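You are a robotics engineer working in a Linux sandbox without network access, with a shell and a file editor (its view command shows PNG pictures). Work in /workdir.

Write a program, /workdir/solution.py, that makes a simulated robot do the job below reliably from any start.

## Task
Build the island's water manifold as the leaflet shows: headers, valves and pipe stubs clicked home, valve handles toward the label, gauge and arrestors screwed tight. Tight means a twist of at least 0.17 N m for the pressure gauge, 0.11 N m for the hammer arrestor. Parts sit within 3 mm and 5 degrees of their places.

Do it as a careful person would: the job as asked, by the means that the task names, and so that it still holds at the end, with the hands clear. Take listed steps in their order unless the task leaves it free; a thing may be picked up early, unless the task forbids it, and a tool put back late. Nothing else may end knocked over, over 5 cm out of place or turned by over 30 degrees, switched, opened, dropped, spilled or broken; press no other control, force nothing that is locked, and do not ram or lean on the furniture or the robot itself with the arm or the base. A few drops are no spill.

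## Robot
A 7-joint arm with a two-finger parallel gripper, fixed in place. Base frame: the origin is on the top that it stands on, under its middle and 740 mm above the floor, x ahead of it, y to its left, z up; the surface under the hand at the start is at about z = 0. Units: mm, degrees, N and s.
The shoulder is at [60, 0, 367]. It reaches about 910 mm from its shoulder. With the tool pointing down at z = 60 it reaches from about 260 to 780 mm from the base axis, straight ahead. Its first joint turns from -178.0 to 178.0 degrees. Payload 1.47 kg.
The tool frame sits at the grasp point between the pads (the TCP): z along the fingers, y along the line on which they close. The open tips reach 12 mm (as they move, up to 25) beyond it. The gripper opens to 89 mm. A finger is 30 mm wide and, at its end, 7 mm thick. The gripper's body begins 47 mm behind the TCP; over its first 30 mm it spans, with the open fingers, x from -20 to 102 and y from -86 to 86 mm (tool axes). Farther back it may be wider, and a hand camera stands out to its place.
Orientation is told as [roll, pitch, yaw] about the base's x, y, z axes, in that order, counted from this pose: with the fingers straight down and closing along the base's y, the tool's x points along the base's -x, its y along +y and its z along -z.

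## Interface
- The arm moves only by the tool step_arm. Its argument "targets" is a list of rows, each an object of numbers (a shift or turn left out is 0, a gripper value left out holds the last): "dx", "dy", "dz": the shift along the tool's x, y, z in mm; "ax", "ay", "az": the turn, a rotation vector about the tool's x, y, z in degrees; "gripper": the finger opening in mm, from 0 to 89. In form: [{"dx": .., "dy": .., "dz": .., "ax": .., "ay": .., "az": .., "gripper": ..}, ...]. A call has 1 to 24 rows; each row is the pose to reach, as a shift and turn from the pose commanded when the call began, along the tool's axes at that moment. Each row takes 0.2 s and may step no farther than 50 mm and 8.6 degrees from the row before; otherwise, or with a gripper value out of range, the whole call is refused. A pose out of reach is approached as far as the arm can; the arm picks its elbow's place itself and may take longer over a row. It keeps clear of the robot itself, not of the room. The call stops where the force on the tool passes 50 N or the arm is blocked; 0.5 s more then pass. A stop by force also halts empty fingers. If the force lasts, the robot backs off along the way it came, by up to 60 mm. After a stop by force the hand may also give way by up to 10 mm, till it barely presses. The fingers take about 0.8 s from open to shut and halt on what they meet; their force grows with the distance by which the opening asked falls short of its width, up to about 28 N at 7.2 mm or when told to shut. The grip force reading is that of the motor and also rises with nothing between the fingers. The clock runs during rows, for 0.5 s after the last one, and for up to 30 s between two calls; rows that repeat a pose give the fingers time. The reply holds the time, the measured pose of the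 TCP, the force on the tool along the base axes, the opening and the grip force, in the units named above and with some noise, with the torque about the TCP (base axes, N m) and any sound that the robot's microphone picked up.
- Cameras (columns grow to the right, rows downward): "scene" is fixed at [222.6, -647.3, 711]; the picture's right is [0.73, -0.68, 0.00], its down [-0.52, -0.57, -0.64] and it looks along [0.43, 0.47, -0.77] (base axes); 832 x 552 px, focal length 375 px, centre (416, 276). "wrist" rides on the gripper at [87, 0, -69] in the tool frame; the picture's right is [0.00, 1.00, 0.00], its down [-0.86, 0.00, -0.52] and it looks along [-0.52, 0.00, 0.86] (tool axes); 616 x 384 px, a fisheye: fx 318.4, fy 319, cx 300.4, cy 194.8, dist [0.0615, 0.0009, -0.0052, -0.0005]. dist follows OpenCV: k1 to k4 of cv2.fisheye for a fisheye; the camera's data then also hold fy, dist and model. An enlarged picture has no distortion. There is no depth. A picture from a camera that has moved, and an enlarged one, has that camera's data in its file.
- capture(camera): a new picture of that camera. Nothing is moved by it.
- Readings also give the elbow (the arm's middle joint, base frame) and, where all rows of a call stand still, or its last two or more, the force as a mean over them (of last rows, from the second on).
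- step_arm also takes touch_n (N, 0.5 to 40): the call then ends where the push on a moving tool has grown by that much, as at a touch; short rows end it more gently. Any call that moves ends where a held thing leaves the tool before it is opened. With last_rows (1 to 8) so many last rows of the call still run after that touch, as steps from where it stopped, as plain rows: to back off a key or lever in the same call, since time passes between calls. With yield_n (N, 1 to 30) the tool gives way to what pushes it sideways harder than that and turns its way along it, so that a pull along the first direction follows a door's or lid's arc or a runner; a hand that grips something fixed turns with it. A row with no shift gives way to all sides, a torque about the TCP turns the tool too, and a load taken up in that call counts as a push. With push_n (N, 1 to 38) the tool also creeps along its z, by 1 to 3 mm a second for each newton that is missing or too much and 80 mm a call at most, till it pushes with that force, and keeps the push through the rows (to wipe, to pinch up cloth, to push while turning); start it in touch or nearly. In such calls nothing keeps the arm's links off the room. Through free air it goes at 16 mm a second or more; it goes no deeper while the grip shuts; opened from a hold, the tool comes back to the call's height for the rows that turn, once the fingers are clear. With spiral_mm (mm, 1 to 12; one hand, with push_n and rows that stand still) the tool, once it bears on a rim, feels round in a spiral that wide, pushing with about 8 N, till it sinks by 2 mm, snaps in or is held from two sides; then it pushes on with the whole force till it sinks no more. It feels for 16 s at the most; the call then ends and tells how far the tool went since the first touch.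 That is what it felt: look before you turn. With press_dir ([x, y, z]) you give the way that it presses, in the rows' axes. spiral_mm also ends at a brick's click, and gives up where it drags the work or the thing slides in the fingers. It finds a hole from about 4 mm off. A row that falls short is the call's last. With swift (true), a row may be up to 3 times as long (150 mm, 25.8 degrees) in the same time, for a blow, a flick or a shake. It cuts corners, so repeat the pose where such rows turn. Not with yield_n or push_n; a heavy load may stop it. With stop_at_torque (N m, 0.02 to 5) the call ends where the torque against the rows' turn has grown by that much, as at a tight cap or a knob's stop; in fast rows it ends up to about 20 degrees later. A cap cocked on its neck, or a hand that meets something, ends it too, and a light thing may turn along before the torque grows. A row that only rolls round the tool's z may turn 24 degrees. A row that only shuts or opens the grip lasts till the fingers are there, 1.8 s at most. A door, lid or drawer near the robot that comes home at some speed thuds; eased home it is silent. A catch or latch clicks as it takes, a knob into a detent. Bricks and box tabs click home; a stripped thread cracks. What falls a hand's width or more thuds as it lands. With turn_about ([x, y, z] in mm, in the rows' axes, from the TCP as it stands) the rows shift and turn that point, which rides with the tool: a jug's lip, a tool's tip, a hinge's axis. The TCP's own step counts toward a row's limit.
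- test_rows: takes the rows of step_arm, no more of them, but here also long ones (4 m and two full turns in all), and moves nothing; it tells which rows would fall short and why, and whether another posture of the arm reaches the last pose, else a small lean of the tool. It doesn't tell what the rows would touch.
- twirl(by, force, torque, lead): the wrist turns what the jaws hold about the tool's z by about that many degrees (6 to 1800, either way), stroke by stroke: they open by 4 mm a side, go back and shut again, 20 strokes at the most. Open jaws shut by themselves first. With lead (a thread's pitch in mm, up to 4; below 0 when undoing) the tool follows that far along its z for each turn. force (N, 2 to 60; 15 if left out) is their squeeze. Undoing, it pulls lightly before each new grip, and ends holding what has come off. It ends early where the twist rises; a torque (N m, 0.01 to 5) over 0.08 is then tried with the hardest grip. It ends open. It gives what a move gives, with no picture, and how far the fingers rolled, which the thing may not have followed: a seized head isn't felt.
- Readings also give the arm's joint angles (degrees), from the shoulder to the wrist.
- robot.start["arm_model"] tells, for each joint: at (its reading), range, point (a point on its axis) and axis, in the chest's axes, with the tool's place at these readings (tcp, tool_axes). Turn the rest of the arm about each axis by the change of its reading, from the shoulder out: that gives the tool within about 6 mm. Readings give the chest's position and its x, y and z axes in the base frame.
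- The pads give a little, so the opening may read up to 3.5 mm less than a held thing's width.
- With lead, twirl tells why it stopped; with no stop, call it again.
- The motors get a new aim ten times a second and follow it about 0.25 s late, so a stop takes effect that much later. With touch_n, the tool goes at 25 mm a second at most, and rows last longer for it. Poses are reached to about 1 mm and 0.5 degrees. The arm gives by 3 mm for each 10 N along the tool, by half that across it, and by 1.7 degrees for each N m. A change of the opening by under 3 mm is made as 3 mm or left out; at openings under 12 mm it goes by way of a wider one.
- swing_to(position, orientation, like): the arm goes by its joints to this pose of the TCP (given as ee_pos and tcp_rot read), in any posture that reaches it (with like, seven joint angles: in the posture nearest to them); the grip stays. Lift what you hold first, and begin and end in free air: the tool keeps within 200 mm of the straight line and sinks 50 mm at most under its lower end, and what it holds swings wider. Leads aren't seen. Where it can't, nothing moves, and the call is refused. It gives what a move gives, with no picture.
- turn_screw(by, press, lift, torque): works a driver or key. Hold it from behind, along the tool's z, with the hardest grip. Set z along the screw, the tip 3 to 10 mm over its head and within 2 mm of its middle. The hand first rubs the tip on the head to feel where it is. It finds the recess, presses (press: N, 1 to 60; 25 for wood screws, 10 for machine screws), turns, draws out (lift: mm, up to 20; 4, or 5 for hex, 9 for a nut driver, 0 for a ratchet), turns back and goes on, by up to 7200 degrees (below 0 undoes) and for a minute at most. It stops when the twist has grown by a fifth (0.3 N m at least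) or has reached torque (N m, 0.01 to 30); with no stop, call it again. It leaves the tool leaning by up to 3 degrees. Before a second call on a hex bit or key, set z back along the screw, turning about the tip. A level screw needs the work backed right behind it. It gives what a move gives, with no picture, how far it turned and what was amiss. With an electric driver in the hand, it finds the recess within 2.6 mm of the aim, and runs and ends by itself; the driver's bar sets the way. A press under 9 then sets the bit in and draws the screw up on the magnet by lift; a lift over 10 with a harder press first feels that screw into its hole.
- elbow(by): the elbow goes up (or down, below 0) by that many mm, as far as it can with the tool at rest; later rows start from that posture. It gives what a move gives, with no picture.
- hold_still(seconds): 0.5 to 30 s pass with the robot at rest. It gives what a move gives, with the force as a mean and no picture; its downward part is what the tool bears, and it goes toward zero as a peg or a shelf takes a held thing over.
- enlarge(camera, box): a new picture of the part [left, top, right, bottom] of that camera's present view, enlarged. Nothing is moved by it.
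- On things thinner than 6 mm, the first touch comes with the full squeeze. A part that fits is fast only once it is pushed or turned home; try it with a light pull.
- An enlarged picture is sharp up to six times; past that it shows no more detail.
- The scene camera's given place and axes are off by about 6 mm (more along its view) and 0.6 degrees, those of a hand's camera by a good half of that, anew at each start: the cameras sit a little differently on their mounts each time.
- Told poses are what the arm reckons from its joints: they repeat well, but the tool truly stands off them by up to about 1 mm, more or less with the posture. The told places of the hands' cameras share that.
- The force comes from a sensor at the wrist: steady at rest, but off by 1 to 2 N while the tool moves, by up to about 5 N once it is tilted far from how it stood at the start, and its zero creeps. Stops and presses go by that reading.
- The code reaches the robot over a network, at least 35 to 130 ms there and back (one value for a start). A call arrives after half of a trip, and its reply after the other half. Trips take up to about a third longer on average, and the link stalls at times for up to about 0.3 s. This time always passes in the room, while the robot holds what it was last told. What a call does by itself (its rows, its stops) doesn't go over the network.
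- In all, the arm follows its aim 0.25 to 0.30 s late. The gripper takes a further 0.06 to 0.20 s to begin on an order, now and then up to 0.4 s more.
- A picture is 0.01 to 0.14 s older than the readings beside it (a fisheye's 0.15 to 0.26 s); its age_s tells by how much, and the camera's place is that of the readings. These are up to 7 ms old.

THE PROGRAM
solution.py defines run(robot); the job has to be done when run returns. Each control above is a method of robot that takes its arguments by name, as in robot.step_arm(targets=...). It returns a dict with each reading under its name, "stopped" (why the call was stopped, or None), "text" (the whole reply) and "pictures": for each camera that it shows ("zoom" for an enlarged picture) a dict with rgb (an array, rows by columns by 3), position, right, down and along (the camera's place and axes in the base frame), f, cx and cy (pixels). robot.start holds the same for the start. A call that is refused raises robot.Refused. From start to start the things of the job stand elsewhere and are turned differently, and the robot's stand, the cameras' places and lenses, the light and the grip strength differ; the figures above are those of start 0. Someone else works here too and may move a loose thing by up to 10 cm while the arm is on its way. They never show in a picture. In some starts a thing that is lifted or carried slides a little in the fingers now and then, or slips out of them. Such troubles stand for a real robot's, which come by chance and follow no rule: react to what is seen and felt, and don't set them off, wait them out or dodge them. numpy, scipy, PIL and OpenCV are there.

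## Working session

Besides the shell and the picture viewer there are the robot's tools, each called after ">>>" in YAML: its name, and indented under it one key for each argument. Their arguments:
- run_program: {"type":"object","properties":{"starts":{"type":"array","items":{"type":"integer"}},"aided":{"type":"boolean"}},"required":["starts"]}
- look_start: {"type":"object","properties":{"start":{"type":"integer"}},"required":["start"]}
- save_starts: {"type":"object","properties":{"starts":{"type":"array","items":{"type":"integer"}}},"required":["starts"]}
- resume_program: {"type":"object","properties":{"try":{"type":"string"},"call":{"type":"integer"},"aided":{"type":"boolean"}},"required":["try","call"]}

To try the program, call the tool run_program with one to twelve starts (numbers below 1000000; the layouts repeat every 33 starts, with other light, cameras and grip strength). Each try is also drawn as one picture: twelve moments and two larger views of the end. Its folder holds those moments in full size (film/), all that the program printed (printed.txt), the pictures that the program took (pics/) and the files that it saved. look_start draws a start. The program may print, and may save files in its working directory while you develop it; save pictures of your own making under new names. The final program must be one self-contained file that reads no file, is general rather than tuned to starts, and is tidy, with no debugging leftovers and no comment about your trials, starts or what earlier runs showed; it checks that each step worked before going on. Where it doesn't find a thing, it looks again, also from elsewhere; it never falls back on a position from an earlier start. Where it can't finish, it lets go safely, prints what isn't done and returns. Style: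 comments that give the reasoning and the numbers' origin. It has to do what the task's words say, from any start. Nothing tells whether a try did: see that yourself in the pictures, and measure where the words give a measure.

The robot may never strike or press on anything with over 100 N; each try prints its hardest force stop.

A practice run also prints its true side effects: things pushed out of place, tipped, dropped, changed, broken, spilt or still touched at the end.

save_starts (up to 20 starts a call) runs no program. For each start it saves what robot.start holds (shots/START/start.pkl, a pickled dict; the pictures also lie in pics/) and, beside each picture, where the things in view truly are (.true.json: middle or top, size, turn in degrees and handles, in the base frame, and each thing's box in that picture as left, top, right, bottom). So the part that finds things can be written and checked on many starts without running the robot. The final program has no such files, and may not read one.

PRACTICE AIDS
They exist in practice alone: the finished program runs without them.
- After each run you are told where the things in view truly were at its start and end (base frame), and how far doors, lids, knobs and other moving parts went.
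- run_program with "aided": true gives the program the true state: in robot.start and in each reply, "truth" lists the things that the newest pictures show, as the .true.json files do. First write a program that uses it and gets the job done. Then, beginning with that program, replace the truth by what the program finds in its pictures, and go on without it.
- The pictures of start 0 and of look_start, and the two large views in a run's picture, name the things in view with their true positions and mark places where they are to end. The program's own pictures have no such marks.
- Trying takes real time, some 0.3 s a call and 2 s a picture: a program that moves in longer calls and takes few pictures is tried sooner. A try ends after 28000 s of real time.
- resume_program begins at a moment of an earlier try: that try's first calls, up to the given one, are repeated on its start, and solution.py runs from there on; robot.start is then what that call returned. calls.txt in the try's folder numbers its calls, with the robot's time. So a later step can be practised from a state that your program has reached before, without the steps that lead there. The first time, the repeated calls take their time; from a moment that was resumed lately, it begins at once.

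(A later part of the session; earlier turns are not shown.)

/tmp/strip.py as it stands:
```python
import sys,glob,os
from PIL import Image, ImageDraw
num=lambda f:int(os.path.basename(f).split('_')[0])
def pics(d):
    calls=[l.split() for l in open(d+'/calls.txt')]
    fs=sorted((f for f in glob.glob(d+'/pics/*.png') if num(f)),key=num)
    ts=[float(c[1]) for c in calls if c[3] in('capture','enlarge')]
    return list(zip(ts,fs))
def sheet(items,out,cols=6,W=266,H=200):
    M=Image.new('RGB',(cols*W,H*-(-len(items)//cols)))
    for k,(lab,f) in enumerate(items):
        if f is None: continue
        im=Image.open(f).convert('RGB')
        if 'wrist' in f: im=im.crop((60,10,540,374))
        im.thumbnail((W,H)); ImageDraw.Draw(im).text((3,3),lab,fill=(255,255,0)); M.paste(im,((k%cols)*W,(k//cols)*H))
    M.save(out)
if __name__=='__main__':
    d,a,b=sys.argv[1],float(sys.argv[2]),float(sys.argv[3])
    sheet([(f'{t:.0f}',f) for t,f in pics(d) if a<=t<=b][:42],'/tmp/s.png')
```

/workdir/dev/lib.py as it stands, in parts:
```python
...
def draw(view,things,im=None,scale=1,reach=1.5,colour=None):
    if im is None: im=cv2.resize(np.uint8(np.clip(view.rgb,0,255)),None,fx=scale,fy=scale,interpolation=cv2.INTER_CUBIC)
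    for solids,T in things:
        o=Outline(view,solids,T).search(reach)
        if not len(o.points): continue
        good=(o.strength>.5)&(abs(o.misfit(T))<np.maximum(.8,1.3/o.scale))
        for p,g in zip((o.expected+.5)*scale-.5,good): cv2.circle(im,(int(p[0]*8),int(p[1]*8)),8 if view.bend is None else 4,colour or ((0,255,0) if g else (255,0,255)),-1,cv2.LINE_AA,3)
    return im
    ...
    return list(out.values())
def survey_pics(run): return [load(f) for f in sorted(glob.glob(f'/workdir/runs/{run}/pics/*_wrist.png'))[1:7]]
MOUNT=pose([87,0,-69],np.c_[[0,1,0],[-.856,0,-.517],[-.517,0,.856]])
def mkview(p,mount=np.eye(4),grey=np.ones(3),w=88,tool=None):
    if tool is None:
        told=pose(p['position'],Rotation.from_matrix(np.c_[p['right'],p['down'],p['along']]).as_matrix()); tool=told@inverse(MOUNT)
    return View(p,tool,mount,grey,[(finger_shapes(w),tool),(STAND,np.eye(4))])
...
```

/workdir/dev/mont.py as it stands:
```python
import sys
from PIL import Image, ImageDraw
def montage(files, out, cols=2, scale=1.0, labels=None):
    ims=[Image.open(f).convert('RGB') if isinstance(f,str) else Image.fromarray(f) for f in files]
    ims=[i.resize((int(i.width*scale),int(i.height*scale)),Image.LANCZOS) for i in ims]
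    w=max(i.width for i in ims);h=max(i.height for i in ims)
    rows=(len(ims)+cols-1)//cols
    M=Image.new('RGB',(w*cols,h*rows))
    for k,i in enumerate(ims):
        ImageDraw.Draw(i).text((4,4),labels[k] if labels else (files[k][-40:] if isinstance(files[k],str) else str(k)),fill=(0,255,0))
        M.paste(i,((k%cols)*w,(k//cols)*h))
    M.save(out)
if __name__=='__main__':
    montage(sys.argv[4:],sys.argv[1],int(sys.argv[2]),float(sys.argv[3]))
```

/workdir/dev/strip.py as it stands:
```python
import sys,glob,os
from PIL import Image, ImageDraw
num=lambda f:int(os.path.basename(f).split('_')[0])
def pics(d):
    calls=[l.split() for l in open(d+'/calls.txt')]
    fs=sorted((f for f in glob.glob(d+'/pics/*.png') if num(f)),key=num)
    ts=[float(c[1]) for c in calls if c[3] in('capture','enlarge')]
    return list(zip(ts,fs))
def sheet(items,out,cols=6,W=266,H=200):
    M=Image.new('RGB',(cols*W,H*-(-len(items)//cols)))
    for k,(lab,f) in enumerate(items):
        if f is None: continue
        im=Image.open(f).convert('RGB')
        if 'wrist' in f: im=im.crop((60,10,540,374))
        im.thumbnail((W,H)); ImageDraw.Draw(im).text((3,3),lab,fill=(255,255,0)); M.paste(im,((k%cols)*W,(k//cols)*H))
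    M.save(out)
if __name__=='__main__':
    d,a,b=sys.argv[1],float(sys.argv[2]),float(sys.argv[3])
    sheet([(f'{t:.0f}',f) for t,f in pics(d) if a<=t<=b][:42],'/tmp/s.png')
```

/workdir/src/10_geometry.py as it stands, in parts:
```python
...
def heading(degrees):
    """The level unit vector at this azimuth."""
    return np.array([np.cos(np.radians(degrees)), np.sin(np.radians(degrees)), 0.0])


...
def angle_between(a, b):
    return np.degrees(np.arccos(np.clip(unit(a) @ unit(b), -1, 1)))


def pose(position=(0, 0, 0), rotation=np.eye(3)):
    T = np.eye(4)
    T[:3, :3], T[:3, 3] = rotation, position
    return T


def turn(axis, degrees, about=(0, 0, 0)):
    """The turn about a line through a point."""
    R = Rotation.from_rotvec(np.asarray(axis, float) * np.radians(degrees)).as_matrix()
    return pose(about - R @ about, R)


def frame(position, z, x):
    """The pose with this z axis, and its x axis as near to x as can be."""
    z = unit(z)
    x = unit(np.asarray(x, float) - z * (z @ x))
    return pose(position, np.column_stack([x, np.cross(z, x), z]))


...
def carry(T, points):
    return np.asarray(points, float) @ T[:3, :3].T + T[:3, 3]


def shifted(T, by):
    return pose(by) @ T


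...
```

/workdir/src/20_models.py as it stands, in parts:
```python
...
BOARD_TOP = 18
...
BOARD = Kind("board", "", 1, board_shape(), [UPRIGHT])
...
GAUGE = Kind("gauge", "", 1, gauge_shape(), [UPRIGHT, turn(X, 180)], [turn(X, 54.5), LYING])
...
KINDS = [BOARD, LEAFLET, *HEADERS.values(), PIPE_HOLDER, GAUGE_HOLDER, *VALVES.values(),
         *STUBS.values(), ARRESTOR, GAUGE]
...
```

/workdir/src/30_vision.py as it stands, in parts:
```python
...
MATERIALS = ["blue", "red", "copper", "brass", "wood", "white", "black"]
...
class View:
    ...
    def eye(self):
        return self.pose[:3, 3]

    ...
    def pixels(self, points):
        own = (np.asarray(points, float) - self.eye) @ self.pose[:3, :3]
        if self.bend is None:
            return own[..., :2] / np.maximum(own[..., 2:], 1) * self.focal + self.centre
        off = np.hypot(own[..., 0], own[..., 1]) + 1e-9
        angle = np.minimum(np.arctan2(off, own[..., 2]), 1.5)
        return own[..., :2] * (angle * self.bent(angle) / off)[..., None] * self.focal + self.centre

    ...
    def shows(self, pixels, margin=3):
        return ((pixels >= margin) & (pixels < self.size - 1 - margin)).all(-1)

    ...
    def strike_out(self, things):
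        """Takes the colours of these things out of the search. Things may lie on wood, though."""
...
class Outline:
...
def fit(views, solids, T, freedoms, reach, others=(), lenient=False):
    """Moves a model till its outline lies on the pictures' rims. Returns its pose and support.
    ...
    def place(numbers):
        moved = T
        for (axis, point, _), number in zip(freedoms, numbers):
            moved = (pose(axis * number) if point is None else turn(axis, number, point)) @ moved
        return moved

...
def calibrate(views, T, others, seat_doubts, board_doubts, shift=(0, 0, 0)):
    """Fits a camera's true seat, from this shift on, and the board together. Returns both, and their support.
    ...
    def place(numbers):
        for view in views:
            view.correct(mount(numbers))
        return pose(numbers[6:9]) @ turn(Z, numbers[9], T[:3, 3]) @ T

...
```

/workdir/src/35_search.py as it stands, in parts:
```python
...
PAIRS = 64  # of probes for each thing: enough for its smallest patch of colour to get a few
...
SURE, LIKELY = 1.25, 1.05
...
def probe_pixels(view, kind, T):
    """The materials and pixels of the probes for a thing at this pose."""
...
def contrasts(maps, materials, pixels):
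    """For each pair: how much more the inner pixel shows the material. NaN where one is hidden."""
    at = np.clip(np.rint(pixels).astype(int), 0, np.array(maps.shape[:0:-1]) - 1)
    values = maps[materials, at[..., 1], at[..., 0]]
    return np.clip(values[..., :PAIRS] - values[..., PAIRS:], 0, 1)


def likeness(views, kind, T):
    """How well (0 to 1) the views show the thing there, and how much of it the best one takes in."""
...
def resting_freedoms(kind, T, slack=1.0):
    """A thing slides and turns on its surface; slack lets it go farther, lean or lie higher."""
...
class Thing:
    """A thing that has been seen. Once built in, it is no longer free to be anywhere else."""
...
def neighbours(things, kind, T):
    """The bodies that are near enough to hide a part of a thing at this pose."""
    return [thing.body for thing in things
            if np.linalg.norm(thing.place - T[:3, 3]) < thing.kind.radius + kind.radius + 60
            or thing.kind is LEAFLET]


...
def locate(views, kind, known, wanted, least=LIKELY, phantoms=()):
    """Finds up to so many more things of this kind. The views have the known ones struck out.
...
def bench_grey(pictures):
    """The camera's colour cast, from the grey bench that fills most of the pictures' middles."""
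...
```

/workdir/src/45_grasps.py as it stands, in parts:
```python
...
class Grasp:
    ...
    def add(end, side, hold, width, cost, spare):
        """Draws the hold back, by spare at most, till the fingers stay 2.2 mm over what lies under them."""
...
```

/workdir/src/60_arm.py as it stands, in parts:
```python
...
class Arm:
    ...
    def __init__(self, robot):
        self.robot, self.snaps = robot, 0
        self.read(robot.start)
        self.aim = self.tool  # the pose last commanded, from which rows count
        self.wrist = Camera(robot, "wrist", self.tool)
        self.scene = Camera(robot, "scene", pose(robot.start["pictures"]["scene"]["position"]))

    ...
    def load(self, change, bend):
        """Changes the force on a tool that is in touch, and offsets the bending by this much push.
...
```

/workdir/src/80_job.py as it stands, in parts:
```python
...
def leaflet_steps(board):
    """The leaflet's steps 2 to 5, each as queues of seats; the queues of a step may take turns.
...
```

```bash
cd /workdir && sed -n 1,110p src/60_arm.py && cat > dev/replay.py <<'E'
from lib import *
import strip
def survey_of(run):
    P=[(t,f) for t,f in strip.pics('/workdir/runs/'+run)]
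    S=[load(f) for t,f in P if 'wrist' in f and t<100][:6]
    grey=bench_grey([p['rgb'] for p in S])
    V=[mkview(p,grey=grey) for p in S]
    things=locate(V[:1],BOARD,[],1) or locate(V,BOARD,[],1)
    b=things[0]; level=frame((*b.place[:2],BOARD_TOP),Z,b.pose[:3,0])
    b.pose,mount,met=calibrate(V,level,[],(3.5,.35),(10,10,.3,3)); b.built=True
    for v in V: v.strike_out(things)
    for k in KINDS[1:]: things+=locate(V,k,things,k.count)
    close=[mkview(load(f),mount,grey) for t,f in P if t<100 and 'zoom' in f and json.load(open(f[:-4]+'.json'))['position'][2]<400][:4]
    b.pose,mount,met=calibrate(V+close,b.pose,[t.body for t in things[1:]],(3.5,.35),(10,10,.3,3))
    return P,things,mount,grey
if __name__=='__main__':
    P,things,mount,grey=survey_of(sys.argv[1])
    pickle.dump((P,[(KINDS.index(t.kind),t.pose) for t in things],mount,grey),open('/tmp/sv_%s.pkl'%sys.argv[1],'wb'))
    for t in things: print(t.kind,t.place,t.pose[:3,2])
E
cd /tmp && time /workdir/dev/py /workdir/dev/replay.py 067_start628051
```

```text
# ---------------------------------------------------------------------------------------------
# Driving the arm
# ---------------------------------------------------------------------------------------------

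class Setback(Exception):
    """A step has not worked; the hand is to get clear, and the step is to be tried afresh."""


class NoWay(Setback):
    """No route has been found; nothing has moved."""


class Camera:
    """A camera, with what has been learnt of its true seat on its carrier and of its colour cast."""

    def __init__(self, robot, name, carrier):
        self.robot, self.name = robot, name
        self.mount, self.grey = np.eye(4), np.ones(3)
        self.lens = self.view(robot.start["pictures"][name], carrier, [])

    def view(self, picture, carrier, hiders):
        return View(picture, carrier, self.mount, self.grey, hiders)

    def look(self, carrier, hiders, point=None, radius=None):
        """The whole picture, or an enlarged one of what lies within the radius of a point."""
        if point is None:
            return self.view(self.robot.capture(camera=self.name)["pictures"][self.name], carrier, hiders)
        # The camera rides on its carrier, so the first picture's lens serves for any pose.
        lens, point = self.lens, carry(self.lens.carrier @ inverse(self.mount) @ inverse(carrier), point)
        half = np.clip(lens.focal[0] * np.arctan(radius / np.linalg.norm(point - lens.eye)), 40, lens.size[1] / 2)
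        middle = np.clip(lens.pixels(point), half, lens.size - half)
        reply = self.robot.enlarge(camera=self.name, box=np.r_[middle - half, middle + half].astype(int).tolist())
        _N[2] = reply.get("truth")  #DBG
        return self.view(reply["pictures"]["zoom"], carrier, hiders)


class Arm:
    """The robot's controls in terms of poses, with the latest readings."""

    def __init__(self, robot):
        self.robot, self.snaps = robot, 0
        self.read(robot.start)
        self.aim = self.tool  # the pose last commanded, from which rows count
        self.wrist = Camera(robot, "wrist", self.tool)
        self.scene = Camera(robot, "scene", pose(robot.start["pictures"]["scene"]["position"]))

    def read(self, reply):
        turned = Rotation.from_euler("xyz", reply["tcp_rot"], degrees=True).as_matrix()
        self.tool = pose(reply["ee_pos"], turned) @ FINGERS_DOWN
        self.joints = np.array(reply["joint angles"], float)
        self.force = np.array(reply.get("mean force") or reply["force"], float)
        self.torque, self.width = np.array(reply["torque"], float), reply["width"]
        self.stopped = reply.get("stopped")
        self.snaps += "snap" in str(reply.get("heard"))

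    def call(self, control, aim, **arguments):
        reply = getattr(self.robot, control)(**arguments)
        self.read(reply)
        trace(self, control, arguments, reply, aim)  #DBG
        # Each landing is off by some 0.4 mm of its own. Farther off, the reading is the better guide.
        self.aim = aim if self.miss(aim) < 1.3 and not self.stopped else self.tool

    def miss(self, T):
        """How far the tool is from T, in mm; a degree counts as 2 mm."""
        way = inverse(self.tool) @ T
        return max(np.linalg.norm(way[:3, 3]), 2 * np.linalg.norm(rotation_vector(way)))

    @property
    def empty(self):
        """Whether shut fingers hold nothing: on the thinnest part, a stub, they read 12 mm and more."""
        return self.width < 9

    def rest(self):
        self.call("hold_still", self.aim, seconds=0.5)

    def grip(self, width):
        self.call("step_arm", self.aim, targets=[{"gripper": float(np.clip(width, 0, 89))}])

    def step(self, ways, **options):
        """Runs rows, each given as a pose in the frame of the commanded one."""
        rows = [dict(zip(("dx", "dy", "dz", "ax", "ay", "az"), np.r_[way[:3, 3], rotation_vector(way)].tolist()))
                for way in ways]
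        self.call("step_arm", self.aim @ ways[-1], targets=rows, **options)

    def move(self, T, step=30, **options):
        """Goes straight to T in rows of this length; ends early where the robot stops the call."""
        while True:
            way, before = inverse(self.aim) @ T, self.tool
            count = int(max(np.linalg.norm(way[:3, 3]) / step, np.linalg.norm(rotation_vector(way)) / 6)) + 1
            self.step([blend(np.eye(4), way, (i + 1) / count) for i in range(min(count, 24))], **options)
            if count <= 24 or self.stopped or self.miss(before) < 2:
                return

    def shift(self, by, step=30, **options):
        self.move(shifted(self.aim, by), step, **options)

    def settle(self, T):
        """Goes to a pose in free air near things, feeling its way."""
        for _ in range(3):
            self.move(T, 5, touch_n=6)
            if self.miss(T) < 1.3:
                return
        if self.miss(T) > 3:
            raise Setback("the hand was held up on its way")

    def roll(self, angle, step, sink=0.0, **options):
        """Turns the tool about its own axis, in rows of this many degrees."""
        count = int(abs(angle) / step) + 1
        shares = np.arange(1, count + 1) / count
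board [ 254.2 -159.1   17.6] [0. 0. 1.]
leaflet [ 484.  -175.2    0.3] [0. 0. 1.]
blue header [281.6  63.2  21.1] [0. 0. 1.]
red header [266.5 167.7  20.6] [0. 0. 1.]
pipe holder [ 307.8 -521.1    0. ] [0. 0. 1.]
gauge holder [311.4 264.6   1. ] [0. 0. 1.]
blue valve [ 185.  -376.    11.8] [1.  0.2 0. ]
blue valve [ 228.5 -610.1   11.3] [ 0.6 -0.8  0. ]
blue valve [ 591.7 -459.6   13.2] [ 1.  -0.2  0. ]
red valve [ 398.1 -322.3   12.9] [-0.6 -0.8  0. ]
red valve [ 401.4 -201.1   13. ] [-0.8 -0.7  0. ]
blue stub [ 207.7 -523.4   46.7] [-0. -0.  1.]
blue stub [ 408.5 -517.8   47.2] [0. 0. 1.]
blue stub [ 308.1 -520.4   47.5] [ 0. -0.  1.]
red stub [ 357.7 -519.9   46.2] [0. 0. 1.]
red stub [ 258.1 -521.8   46.6] [0. 0. 1.]
arrestor [210.4 348.1  11.5] [0.1 1.  0. ]
arrestor [324.7 303.3  12.9] [ 1. -0.  0.]
gauge [471.7 260.7  25.2] [ 0.1 -0.   1. ]
real	0m57.847s
user	0m55.590s
sys	0m3.784s
```

```bash
cd /tmp && cat > /workdir/dev/replay2.py <<'E'
from lib import *
P,th,mount,grey=pickle.load(open('/tmp/sv_067_start628051.pkl','rb'))
things=[Thing(KINDS[i],T) for i,T in th]; things[0].built=True
steps=leaflet_steps(things[0])
for q in steps[0]:
    s=q[0]; t=next(t for t in things if t.kind is s.kind); t.pose,t.built=s.pose,True
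g=things.pop()
ph=[Thing(GAUGE,g.pose)]
V={}
for t,f in P:
    if 'wrist' in f and 310<t<960: V[round(t)]=mkview(load(f),mount,grey)
if __name__=='__main__':
    def note(*a,**k): print('   ',*a)
    import lib; lib.note=note
    for t in (319,358,707,713,759,775,868):
        print(t); v=V[t]; v.strike_out(things)
        print('  ->',[(x.place,x.pose[:3,2]) for x in locate([v],GAUGE,things,1,LIKELY,ph)])
E
time /workdir/dev/py /workdir/dev/replay2.py
```

```text
319
    gauge candidate [267.4 310.4  25.7] [ 0. -0.  1.] 0.31 0.47
    gauge candidate [671.2 286.   25.5] [-0. -0.  1.] 0.49 0.51
    gauge candidate [256.3 310.6  25.6] [ 0. -0.  1.] 0.27 0.41
    gauge candidate [387.9 310.7  25.5] [-0. -0.  1.] 0.26 0.37
    gauge candidate [ 180.1 -106.4   43.5] [-0. -0.  1.] 0.23 0.2
    gauge candidate [360.   52.4  25.4] [-0. -0. -1.] 0.21 0.41
    gauge candidate [177.6 -23.3  43.5] [-0. -0.  1.] 0.15 0.3
    gauge candidate [345.4 -25.9  43.5] [ 0. -0.  1.] 0.1 0.25
    gauge candidate [200.8  -1.4  43.5] [0. 0. 1.] 0.07 0.25
    gauge candidate [ 190.1 -104.2   37.3] [0.4 0.7 0.6] 0.35 0.5
    gauge candidate [242.4 326.4  19.5] [ 0.4 -0.7  0.6] 0.37 0.32
    gauge candidate [178.5 -98.3  37.4] [0.8 0.3 0.6] 0.24 0.47
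    gauge candidate [248.5 -88.5  37.4] [0.8 0.1 0.6] 0.14 0.51
    gauge candidate [236.  327.6  25.3] [ 0.7 -0.8  0. ] 0.14 0.4
    gauge candidate [358.9 -60.5  37.5] [-0.7  0.4  0.6] 0.14 0.35
    gauge candidate [146.3 -34.4  37.7] [ 0.8 -0.1  0.6] 0.24 0.39
    gauge candidate [180.6 -33.9  37.4] [0.6 0.5 0.6] 0.29 0.36
    gauge candidate [ 249.5 -105.7   37.2] [0.7 0.4 0.6] 0.06 0.35
  -> []
358
    gauge candidate [363.5  47.5  25.5] [-0.  0. -1.] 0.32 0.38
    gauge candidate [300.   31.1  43.5] [-0.  0.  1.] 0.05 0.41
    gauge candidate [249.4  31.7  43.5] [0. 0. 1.] 0.03 0.38
    gauge candidate [205.  308.4  25.5] [ 0. -0. -1.] 0.24 0.43
    gauge candidate [239.4 311.5  25.5] [ 0. -0.  1.] 0.18 0.33
    gauge candidate [228.4  30.1  43.6] [-0. -0.  1.] 0.02 0.22
    gauge candidate [134.7 -39.7  25.4] [0. 0. 1.] 0.19 0.29
    gauge candidate [241.3 312.   25.5] [-0. -0.  1.] 0.16 0.32
    gauge candidate [248.2 312.1  25.5] [-0.  0.  1.] 0.14 0.34
    gauge candidate [182.5 -31.1  37.5] [-0.1  0.8  0.6] 0.26 0.5
    gauge candidate [143.  -38.6  43.3] [0.9 0.4 0. ] 0.39 0.66
    gauge candidate [ 132.6 -131.7   25.4] [ 1.   0.1 -0. ] 0.29 0.51
    gauge candidate [353.9  45.7  43.4] [-0.8 -0.6  0. ] 0.44 0.38
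    gauge candidate [ 144.8 -103.6   43.6] [0.9 0.4 0. ] 0.32 0.54
    gauge candidate [132.1  -2.8  25.2] [ 1.  -0.2  0. ] 0.25 0.45
    gauge candidate [139.4 -51.7  25.5] [ 0.9  0.5 -0. ] 0.38 0.56
    gauge candidate [361.7  33.5  25.5] [-0.7 -0.7  0. ] 0.34 0.61
    gauge candidate [ 132.6 -109.2   25.5] [ 1.   0.1 -0. ] 0.3 0.49
  -> []
707
    gauge candidate [362.   47.7  25.4] [ 0. -0. -1.] 0.29 0.61
    gauge candidate [251.3  27.8  43.5] [-0. -0.  1.] 0.04 0.4
    gauge candidate [164.1 -67.7  43.5] [0. 0. 1.] 0.2 0.36
    gauge candidate [310.3  32.5  43.5] [0. 0. 1.] 0.07 0.23
    gauge candidate [265.1  27.4  43.5] [-0. -0.  1.] 0.06 0.31
    gauge candidate [ 192.5 -152.4   43.5] [-0. -0.  1.] 0.28 0.26
    gauge candidate [710.2 356.4  25.3] [-0. -0.  1.] 0.37 0.25
    gauge candidate [231.4  26.   43.6] [ 0. -0.  1.] 0.05 0.14
    gauge candidate [646.2 370.6  25.4] [ 0. -0.  1.] 0.23 0.22
    gauge candidate [365.4  38.3  25.3] [-0.3 -1.   0. ] 0.2 0.36
    gauge candidate [ 186.9 -176.1   37.4] [0.  0.8 0.6] 0.43 0.37
    gauge candidate [145.5 -40.2  43.3] [ 0.9  0.4 -0. ] 0.35 0.47
    gauge candidate [367.1  35.1  25.4] [ 0.3 -1.  -0. ] 0.25 0.47
    gauge candidate [177.2 -59.7  37.5] [-0.5  0.6  0.6] 0.22 0.22
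    gauge candidate [356.3  46.4  43.4] [-0.7 -0.7  0. ] 0.29 0.5
    gauge candidate [690.3 368.1  19.3] [-0.8  0.3  0.6] 0.34 0.51
    gauge candidate [356.2  42.1  25.3] [-1.  -0.1 -0. ] 0.24 0.23
    gauge candidate [ 170.9 -100.1   37.5] [0.6 0.6 0.6] 0.21 0.37
  -> []
713
    gauge candidate [231.3 329.7  25.5] [ 0. -0.  1.] 0.03 0.32
    gauge candidate [275.3 292.2  25.6] [ 0. -0.  1.] 0.11 0.16
    gauge candidate [265.7 314.3  25.4] [-0.  0. -1.] 0.1 0.22
    gauge candidate [211.  451.3  19.6] [ 0.4 -0.7  0.6] 0.16 0.33
    gauge candidate [319.9  82.8  25.5] [-0.6  0.8  0. ] 0.15 0.39
    gauge candidate [320.7  85.3  25.7] [-0.7  0.8  0. ] 0.16 0.4
    gauge candidate [133.1 142.9  19.5] [ 0.8 -0.1  0.6] 0.3 0.3
    gauge candidate [222.  450.3  19.4] [ 0.1 -0.8  0.6] 0.17 0.26
    gauge candidate [253.3 312.4  19.5] [-0.5  0.6  0.6] 0.08 0.34
    gauge candidate [189.  462.6  25.4] [ 0.9 -0.5  0. ] 0.3 0.3
    gauge candidate [213.8 448.7  19.5] [ 0.3 -0.8  0.6] 0.24 0.36
    gauge candidate [309.5  78.8  25.3] [-0.3  1.  -0. ] 0.17 0.39
  -> []
759
    gauge candidate [188.5 -41.2  43.4] [ 0. -0.  1.] 0.21 0.27
    gauge candidate [ 188.1 -140.    43.5] [ 0. -0.  1.] 0.15 0.56
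    gauge candidate [356.3  48.2  25.4] [0. 0. 1.] 0.34 0.54
    gauge candidate [ 188.  -103.8   43.5] [ 0. -0.  1.] 0.25 0.44
    gauge candidate [ 159.5 -124.9   43.5] [0. 0. 1.] 0.19 0.35
    gauge candidate [325.5 -45.9  43.5] [ 0. -0.  1.] 0.05 0.29
    gauge candidate [ 188.5 -188.    43.4] [ 0. -0.  1.] 0.18 0.32
    gauge candidate [262.7 -81.4  43.5] [-0.  0.  1.] 0.07 0.41
    gauge candidate [189.1 -61.8  43.4] [0. 0. 1.] 0.11 0.22
    gauge candidate [ 369.7 -185.6   25.3] [-0.5  0.9 -0. ] 0.26 0.64
    gauge candidate [ 181.9 -213.8   37.5] [0.1 0.8 0.6] 0.17 0.47
    gauge candidate [133.  -85.8  25.4] [ 1.  0. -0.] 0.17 0.48
    gauge candidate [358.6  34.8  25.3] [-0.3 -0.9 -0. ] 0.18 0.43
    gauge candidate [349.5  22.5  43.3] [-0.4 -0.9 -0. ] 0.18 0.36
    gauge candidate [ 132.9 -124.7   25.4] [ 1.  0. -0.] 0.26 0.49
    gauge candidate [134.3 -46.6  25.4] [ 1.  0. -0.] 0.31 0.32
    gauge candidate [137.6 -57.3  25.4] [ 1.  -0.3 -0. ] 0.18 0.36
    gauge candidate [134.9 -27.7  25.4] [ 1.  -0.1 -0. ] 0.27 0.32
  -> []
775
    gauge candidate [ 187.2 -220.6   43.5] [0. 0. 1.] 0.21 0.54
    gauge candidate [ 264.7 -262.3   43.4] [0. 0. 1.] 0.26 0.51
    gauge candidate [ 253.2 -312.    43.5] [0. 0. 1.] 0.0 0.5
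    gauge candidate [ 187.1 -162.    43.4] [0. 0. 1.] 0.14 0.37
    gauge candidate [360.9  38.3  25.6] [-0.  0.  1.] 0.45 0.5
    gauge candidate [ 187.2 -243.1   43.5] [ 0. -0.  1.] 0.07 0.4
    gauge candidate [ 425.2 -337.9   25.5] [0. 0. 1.] 0.1 0.41
    gauge candidate [364.7  49.2  25.4] [ 0. -0. -1.] 0.43 0.38
    gauge candidate [ 187.2 -310.    43.5] [0. 0. 1.] 0.04 0.33
    gauge candidate [ 171.2 -104.3   37.5] [ 0.5 -0.7  0.6] 0.14 0.35
    gauge candidate [125.1 109.6  19.5] [0.6 0.6 0.6] 0.44 0.67
    gauge candidate [162.  -66.4  37.5] [ 0.6 -0.5  0.6] 0.22 0.47
    gauge candidate [ 175.6 -131.5   37.5] [ 0.3 -0.7  0.6] 0.17 0.38
    gauge candidate [ 180.  -344.8   37.5] [0.3 0.8 0.6] 0.17 0.52
    gauge candidate [125.3  99.5  24.9] [0.6 0.8 0. ] 0.64 0.85
  -> [(array([125.3,  99.5,  24.9]), array([0.6, 0.8, 0. ]))]
868
    gauge candidate [ 183.7 -106.1   43.5] [ 0. -0.  1.] 0.19 0.5
    gauge candidate [184.3 -46.9  43.5] [0. 0. 1.] 0.22 0.41
    gauge candidate [353.9  45.7  25.4] [0. 0. 1.] 0.33 0.64
    gauge candidate [184.4 -51.7  43.4] [0. 0. 1.] 0.2 0.4
    gauge candidate [ 184.  -176.9   43.5] [0. 0. 1.] 0.23 0.45
    gauge candidate [ 155.1 -127.3   43.5] [-0.  0.  1.] 0.24 0.38
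    gauge candidate [168.2 -76.2  43.5] [0. 0. 1.] 0.18 0.36
    gauge candidate [ 184.2 -144.9   43.5] [ 0. -0.  1.] 0.12 0.47
    gauge candidate [155.2 -92.1  43.5] [-0.  0.  1.] 0.22 0.33
    gauge candidate [ 130.3 -107.7   25.4] [ 1.  0. -0.] 0.49 0.7
    gauge candidate [342.1 -47.2  37.5] [-0.8  0.1  0.6] 0.12 0.65
    gauge candidate [ 130.4 -127.7   25.4] [ 1.  0. -0.] 0.41 0.65
    gauge candidate [130.8 -90.8  25.4] [ 1. -0. -0.] 0.36 0.62
    gauge candidate [132.2 -29.8  25.4] [ 1.  -0.1 -0. ] 0.4 0.37
    gauge candidate [132.3 -63.   25.4] [ 1.   0.1 -0. ] 0.34 0.37
    gauge candidate [144.1 -48.8  43.5] [ 1.  -0.3  0. ] 0.18 0.46
    gauge candidate [234.3 217.1  19.6] [0.  0.8 0.6] 0.48 0.33
    gauge candidate [370.7 222.4  25.6] [-0.3 -1.   0. ] 0.34 0.27
  -> [(array([ 130.3, -107.7,   25.4]), array([ 1.,  0., -0.]))]
real	0m23.411s
user	0m23.221s
sys	0m0.920s
```

```bash
cd /tmp && cat /workdir/dev/resume_drops.txt; cat > /workdir/dev/replay3.py <<'E'
from replay2 import *
import time
def leaning(kind,T,level,tilts=(20,),n=6):
    for tilt,b in itertools.product(tilts,range(0,360,360//n)):
        R=turn(heading(b),tilt,T[:3,3])@T
        yield shifted(R,Z*(level-carry(R,kind.corners)[:,2].min()))
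ims=[]
for t,T0 in ((319,pose((360,52.4,25.4))@turn(X,180)),(358,pose((363.5,47.5,25.4))@turn(X,180)),(707,pose((362,47.7,25.4))@turn(X,180)),(759,pose((358,48,25.4))@turn(X,180)),(775,pose((364.7,49,25.4))@turn(X,180)),(868,pose((356,46,25.4))@turn(X,180))):
    v=V[t]; v.strike_out(things); t0=time.time()
    out=[]
    for S in leaning(GAUGE,T0,0,(15,30)):
        F,met=fit([v],GAUGE.solids,S,resting_freedoms(GAUGE,S,2),7,neighbours(things,GAUGE,S))
        out.append((met+likeness([v],GAUGE,F)[0],met,F))
    out.sort(key=lambda e:-e[0])
    print(t,round(time.time()-t0,1))
    for m,met,F in out[:3]: print('   ',round(m,2),round(met,2),F[:3,3],F[:3,2],round(angle_between(F[:3,2],-Z)),'low',carry(F,GAUGE.corners)[:,2].min().round(1))
    F=out[0][2]; im=draw(v,[(GAUGE.solids,F)],scale=4); c=(v.pixels(F[:3,3])*4).astype(int)
    im=cv2.copyMakeBorder(im,150,150,150,150,0); ims.append(im[c[1]:c[1]+300,c[0]:c[0]+300])
Image.fromarray(np.hstack(ims)).save('/tmp/s.png')
E
time /workdir/dev/py /workdir/dev/replay3.py
```

```text
/workdir/runs/060_start144477/state_survey.pkl
job = Job(arm.robot); arm = job.arm
job.survey(520)
steps = leaflet_steps(job.things[0])
rng, left, plain = np.random.default_rng(int(abs(job.board[1, 3]) * 100)), dict(header=0, gauge=1, arrestor=2, valve=3, stub=3), arm.call
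def call(control, aim, **k):
    plain(control, aim, **k)
    if job.held and left[job.held.kind.name] and control == "swing_to" and not arm.empty and rng.random() < (0.3 if job.held.kind.name in ("gauge", "arrestor") else 0.15):
        left[job.held.kind.name] -= 1
        note("STAGED DROP", job.held.kind, arm.tool[:3, 3], "t", _N[0])
        plain("step_arm", arm.aim, targets=[{"gripper": arm.width + 20.0}])
        plain("step_arm", arm.aim, targets=[{"gripper": 0.0}])
arm.call = call
job.build(steps)
job.stand_back()
print("drops left:", left, [(str(s.kind), s.setbacks, str(s.trouble)) for qs in steps for q in qs for s in q if not s.done])
319 0.8
    0.79 0.4 [360.6  46.5  32.3] [ 0.  -0.4 -0.9] 21 low -0.8
    0.68 0.38 [360.4  49.2  34.7] [ 0.  -0.5 -0.9] 30 low -0.1
    0.61 0.3 [363.1  48.7  35.3] [-0.2 -0.5 -0.9] 30 low 0.6
358 0.8
    1.18 0.6 [362.2  45.5  31.4] [-0.1 -0.3 -1. ] 17 low -0.3
    1.06 0.63 [361.4  47.7  34.8] [-0.1 -0.5 -0.9] 28 low 0.5
    0.93 0.55 [362.5  45.7  30.5] [-0.2 -0.2 -1. ] 16 low -0.9
707 0.8
    1.01 0.46 [360.3  49.4  34.9] [ 0.1 -0.5 -0.9] 30 low 0.2
    0.97 0.42 [362.3  46.3  31.5] [-0.  -0.3 -0.9] 20 low -1.2
    0.94 0.47 [363.2  46.5  31.3] [-0.1 -0.3 -0.9] 20 low -1.3
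759 0.8
    1.07 0.57 [360.9  46.9  34.9] [-0.  -0.5 -0.9] 30 low 0.1
    0.89 0.51 [361.8  46.6  30.9] [ 0.1 -0.3 -1. ] 16 low -0.5
    0.84 0.5 [360.5  46.6  35.5] [-0.1 -0.5 -0.9] 31 low 0.6
775 0.8
    1.06 0.6 [361.7  44.   34. ] [ 0.  -0.5 -0.9] 29 low -0.6
    1.03 0.58 [362.7  46.7  30.9] [ 0.1 -0.2 -1. ] 12 low 0.7
    1.01 0.59 [362.8  47.2  30.4] [ 0.1 -0.2 -1. ] 14 low -0.3
868 0.8
    1.1 0.61 [361.   46.1  34.9] [-0.  -0.5 -0.9] 30 low 0.2
    0.99 0.52 [362.   46.4  31.7] [ 0.2 -0.2 -1. ] 15 low 0.5
    0.92 0.51 [362.2  46.8  31.4] [ 0.1 -0.3 -1. ] 18 low -0.5
real	0m7.211s
user	0m7.619s
sys	0m0.285s
```

View /tmp/s.png

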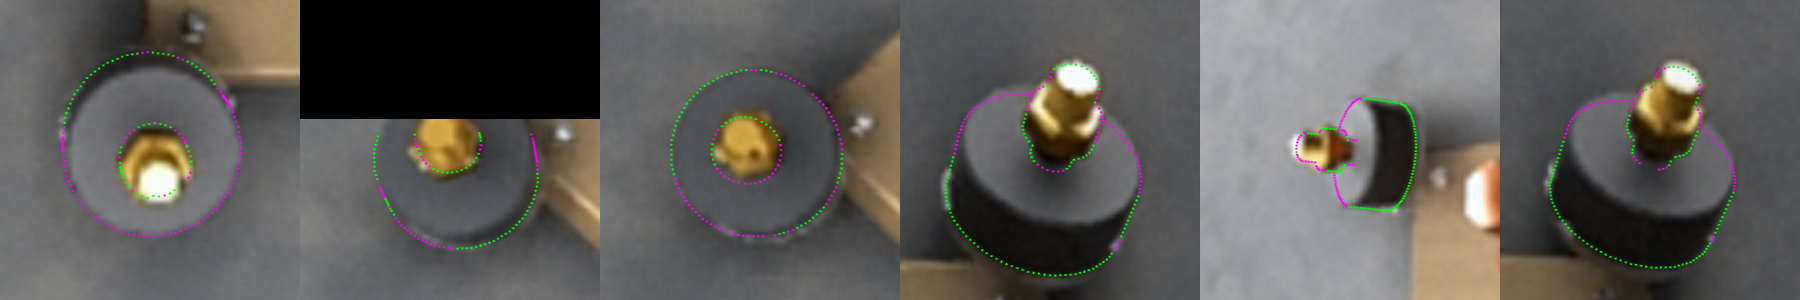

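```bash
cd /tmp && cat > /workdir/dev/replay4.py <<'E'
from replay2 import *
import lib
def parts(views,kind,T):
    tot,w,n=np.zeros(7),np.zeros(7),np.zeros(7)
    for v in views:
        m,p=probe_pixels(v,kind,T); c=contrasts(v.maps,m,p); s=np.isfinite(c)
        np.add.at(tot,m[:PAIRS][s],c[s]); np.add.at(w,m[:PAIRS][s],1); np.add.at(n,m[:PAIRS],1)
    return ' '.join(f'{MATERIALS[i]} {tot[i]/max(w[i],1e-9):.2f} ({w[i]:.0f}/{n[i]:.0f})' for i in range(7) if n[i])
TRUE=pose((361.5,46.8,34.5))@turn(X,180-28); print(TRUE[:3,2])
C=[]
def note(kind,tag,*a,**k): pass
orig=lib.fit
def spy(views,solids,T,*a,**k):
    r=orig(views,solids,T,*a,**k); C.append(r); return r
lib.fit=spy
for t,v in V.items():
    v.strike_out(things); C.clear(); print(t,round(v.eye[2]))
    locate([v],GAUGE,things,1,9,ph)
    if v.shows(v.pixels(TRUE[:3,3])):
        F,met=orig([v],GAUGE.solids,TRUE,resting_freedoms(GAUGE,TRUE,1),4,neighbours(things,GAUGE,TRUE))
        print('   TRUE',round(met,2),round(likeness([v],GAUGE,F)[0],2),parts([v],GAUGE,F))
    for F,met in sorted(C,key=lambda e:-e[1]-likeness([v],GAUGE,e[0])[0])[:4]:
        l=likeness([v],GAUGE,F)[0]
        if met+l>.88: print('   ','real' if np.linalg.norm(F[:3,3]-TRUE[:3,3])<25 else 'FAKE',round(met,2),round(l,2),parts([v],GAUGE,F),F[:3,3],F[2,2].round(1))
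    if t>880: break
E
time /workdir/dev/py /workdir/dev/replay4.py
```

```text
[ 0.  -0.5 -0.9]
319 383
   TRUE 0.36 0.38 brass 0.39 (18/18) black 0.37 (46/46)
    FAKE 0.49 0.51 brass 0.00 (0/9) white 0.34 (13/28) black 0.81 (13/27) [671.2 286.   25.5] 1.0
328 248
358 384
   TRUE 0.62 0.43 brass 0.92 (13/18) white 0.04 (6/6) black 0.57 (30/40)
    FAKE 0.39 0.66 brass 0.00 (2/14) white 0.86 (23/23) black 0.58 (24/27) [143.  -38.6  43.3] 0.0
    real 0.34 0.61 brass 0.77 (13/24) white 0.73 (5/5) black 0.54 (21/35) [361.7  33.5  25.5] 0.0
    FAKE 0.38 0.56 brass 0.00 (6/14) white 0.81 (23/23) black 0.52 (25/27) [139.4 -51.7  25.5] -0.0
363 288
   TRUE 0.73 0.42 brass 1.00 (9/19) white 0.01 (8/8) black 0.63 (29/37)
    FAKE 0.57 0.59 brass 0.00 (0/18) white 0.53 (16/16) black 0.75 (10/30) [127.3 -16.   25.3] -0.0
    FAKE 0.49 0.64 brass 0.00 (0/17) white 0.55 (20/20) black 0.84 (17/27) [131.6 -46.7  25.2] 0.0
    FAKE 0.49 0.59 brass 0.00 (0/14) white 0.68 (23/23) black 0.52 (17/27) [138.7 -46.   25.6] 0.0
    FAKE 0.48 0.55 brass 0.00 (0/18) white 0.47 (16/16) black 0.75 (10/30) [127.3 -12.3  25.4] -0.0
374 498
   TRUE 0.77 0.75 brass 0.96 (18/18) white 0.00 (6/6) black 0.76 (40/40)
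    FAKE 0.59 0.74 brass 0.00 (0/18) white 0.71 (12/16) black 0.82 (9/30) [127.9 -83.8  25.6] -0.0
    real 0.58 0.3 brass 0.48 (20/20) white 0.00 (8/8) black 0.49 (36/36) [364.1  40.2  26.3] -1.0
385 248
   TRUE 0.9 0.39 brass 0.89 (13/19) white 0.02 (8/8) black 0.55 (32/37)
391 384
   TRUE 0.82 0.74 brass 1.00 (18/18) white 0.00 (6/6) black 0.73 (40/40)
    FAKE 0.65 0.8 brass 0.00 (0/14) white 0.89 (18/23) black 0.72 (8/27) [ 142.5 -102.4   43.6] 0.0
    FAKE 0.64 0.79 brass 0.00 (0/17) white 0.75 (18/20) black 0.89 (11/27) [ 131.6 -116.1   25.5] -0.0
    FAKE 0.55 0.72 brass 0.00 (0/18) white 0.76 (16/16) black 0.68 (9/30) [129.1 -96.2  25.4] -0.0
    real 0.59 0.31 brass 0.49 (20/20) white 0.01 (8/8) black 0.51 (36/36) [363.9  37.2  26.4] -1.0
396 248
476 248
637 309
   TRUE 0.56 0.5 brass 0.69 (23/23) white 0.83 (6/6) black 0.39 (35/35)
    FAKE 0.34 0.72 brass 0.00 (0/9) white 0.72 (13/27) black 0.00 (0/28) [ 452.  -224.7   25.3] -0.0
    FAKE 0.3 0.69 white 0.69 (12/46) black 0.00 (0/18) [ 453.5 -209.1   19.4] 0.6
666 363
    FAKE 0.43 0.66 brass 0.00 (0/17) white 0.86 (19/19) black 0.54 (16/28) [ 130.9 -111.1   25.4] -0.0
    FAKE 0.58 0.48 brass 0.00 (3/23) white 0.07 (7/7) black 0.92 (23/34) [274.  215.7  19.6] 0.6
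    FAKE 0.38 0.64 brass 0.00 (0/20) white 0.73 (6/8) black 0.62 (18/36) [269.7 197.6  25.3] 0.0
676 247
707 383
   TRUE 0.44 0.59 brass 0.89 (18/18) black 0.51 (46/46)
    real 0.29 0.61 brass 0.97 (18/18) white 0.00 (6/6) black 0.56 (40/40) [362.   47.7  25.4] -1.0
713 246
   TRUE 0.77 0.69 brass 0.78 (20/20) white 0.04 (7/7) black 0.73 (37/37)
722 497
   TRUE 0.74 0.73 brass 0.88 (18/18) white 0.00 (6/6) black 0.76 (40/40)
    FAKE 0.64 0.73 brass 0.00 (0/18) white 0.65 (8/16) black 0.92 (7/30) [127.8 -95.2  25.5] 0.0
    FAKE 0.62 0.55 brass 0.00 (0/18) white 0.52 (14/16) black 0.61 (10/30) [125.7 -73.7  25.6] 0.0
    real 0.63 0.32 brass 0.56 (20/20) white 0.00 (8/8) black 0.50 (36/36) [363.9  40.5  26.1] -1.0
734 232
    FAKE 0.5 0.88 brass 0.00 (0/28) black 0.88 (10/36) [344.5  13.3  25.4] -0.0
759 367
   TRUE 0.56 0.49 brass 0.47 (21/21) white 0.86 (7/7) black 0.46 (36/36)
    FAKE 0.26 0.64 brass 0.00 (0/14) white 0.72 (16/23) black 0.59 (13/27) [ 369.7 -185.6   25.3] -0.0
    real 0.34 0.54 white 0.53 (49/49) black 0.63 (15/15) [356.3  48.2  25.4] 1.0
764 290
   TRUE 0.53 0.44 brass 0.95 (20/20) white 0.07 (4/8) black 0.27 (29/36)
    FAKE 0.69 1.0 brass 0.00 (0/17) white 1.00 (6/20) black 0.00 (0/27) [  89.3 -203.3   19.5] 0.6
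    FAKE 0.44 0.76 brass 0.00 (0/17) white 0.93 (18/18) black 0.67 (17/29) [ 129.8 -119.9   25.4] -0.0
    FAKE 0.43 0.75 brass 0.00 (0/17) white 0.94 (18/18) black 0.65 (18/29) [ 129.7 -147.4   25.4] -0.0
    FAKE 0.33 0.59 white 0.45 (21/35) black 0.81 (29/29) [232.1 236.6  25.5] 1.0
775 499
   TRUE 0.6 0.46 brass 0.34 (21/21) white 0.70 (8/8) black 0.58 (35/35)
    FAKE 0.64 0.85 brass 0.00 (0/23) white 0.80 (5/7) black 0.91 (10/34) [125.3  99.5  24.9] 0.0
    FAKE 0.44 0.67 brass 0.00 (0/19) white 0.73 (11/13) black 0.62 (4/32) [125.1 109.6  19.5] 0.6
    real 0.45 0.5 white 0.36 (35/35) black 0.81 (29/29) [360.9  38.3  25.6] 1.0
787 523
    FAKE 0.7 0.53 brass 0.00 (0/23) white 0.24 (5/7) black 1.00 (6/34) [ 364.5 -440.6   25.3] 0.0
797 523
    FAKE 0.31 0.95 white 0.95 (19/49) black 0.00 (0/15) [ 386.4 -170.9   19.6] 0.6
    FAKE 0.14 0.74 white 0.74 (13/46) black 0.00 (0/18) [ 412.1 -172.1   19.5] 0.6
808 523
   TRUE 0.0 1.0 brass 0.00 (0/21) white 1.00 (1/7) black 1.00 (2/36)
    FAKE 0.36 0.69 white 0.69 (11/49) black 0.00 (0/15) [ 135.5 -421.8   19.4] 0.6
    FAKE 0.53 0.47 white 0.77 (20/40) black 0.09 (5/24) [162.3 -37.5  37.4] 0.6
818 524
   TRUE 0.5 0.54 brass 0.85 (18/18) black 0.47 (46/46)
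    FAKE 0.98 1.0 brass 0.00 (0/16) white 1.00 (8/21) black 0.00 (0/27) [247.5 310.9  19.4] 0.6
829 498
   TRUE 0.78 0.7 brass 0.88 (18/18) white 0.00 (6/6) black 0.72 (40/40)
    FAKE 0.83 0.93 brass 0.00 (0/28) black 0.93 (16/36) [125.5   8.6  25.5] 0.0
    FAKE 0.52 0.7 brass 0.00 (0/28) black 0.70 (12/36) [125.8 -87.3  25.7] 0.0
    real 0.62 0.3 brass 0.49 (20/20) white 0.00 (8/8) black 0.48 (36/36) [364.2  40.3  26.3] -1.0
841 214
868 365
   TRUE 0.61 0.5 brass 0.68 (23/23) white 0.91 (6/6) black 0.39 (35/35)
    FAKE 0.49 0.7 brass 0.00 (0/17) white 0.84 (19/19) black 0.61 (14/28) [ 130.3 -107.7   25.4] -0.0
    FAKE 0.41 0.65 brass 0.00 (0/17) white 0.96 (19/19) black 0.46 (16/28) [ 130.4 -127.7   25.4] -0.0
    FAKE 0.36 0.62 brass 0.00 (0/17) white 0.67 (19/19) black 0.60 (14/28) [130.8 -90.8  25.4] -0.0
    real 0.33 0.64 white 0.63 (36/36) black 0.66 (28/28) [353.9  45.7  25.4] 1.0
874 243
    FAKE 0.42 0.65 brass 0.00 (0/17) white 0.84 (19/19) black 0.53 (14/28) [ 129.1 -125.9   25.4] -0.0
    FAKE 0.35 0.67 brass 0.00 (0/17) white 0.88 (18/18) black 0.57 (20/29) [ 129.2 -147.8   25.4] -0.0
887 243
    FAKE 0.44 0.66 brass 0.00 (0/17) white 0.75 (19/19) black 0.60 (13/28) [ 129.  -102.    25.4] -0.0
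    FAKE 0.45 0.65 brass 0.00 (0/17) white 0.85 (19/19) black 0.52 (14/28) [ 129.  -124.8   25.4] -0.0
    FAKE 0.37 0.66 brass 0.00 (0/17) white 0.86 (18/18) black 0.56 (20/29) [ 129.2 -147.5   25.4] -0.0
    FAKE 0.32 0.65 brass 0.00 (0/17) white 0.75 (19/19) black 0.59 (14/28) [129.2 -85.7  25.4] -0.0
real	1m26.859s
user	1m26.691s
sys	0m2.858s
```

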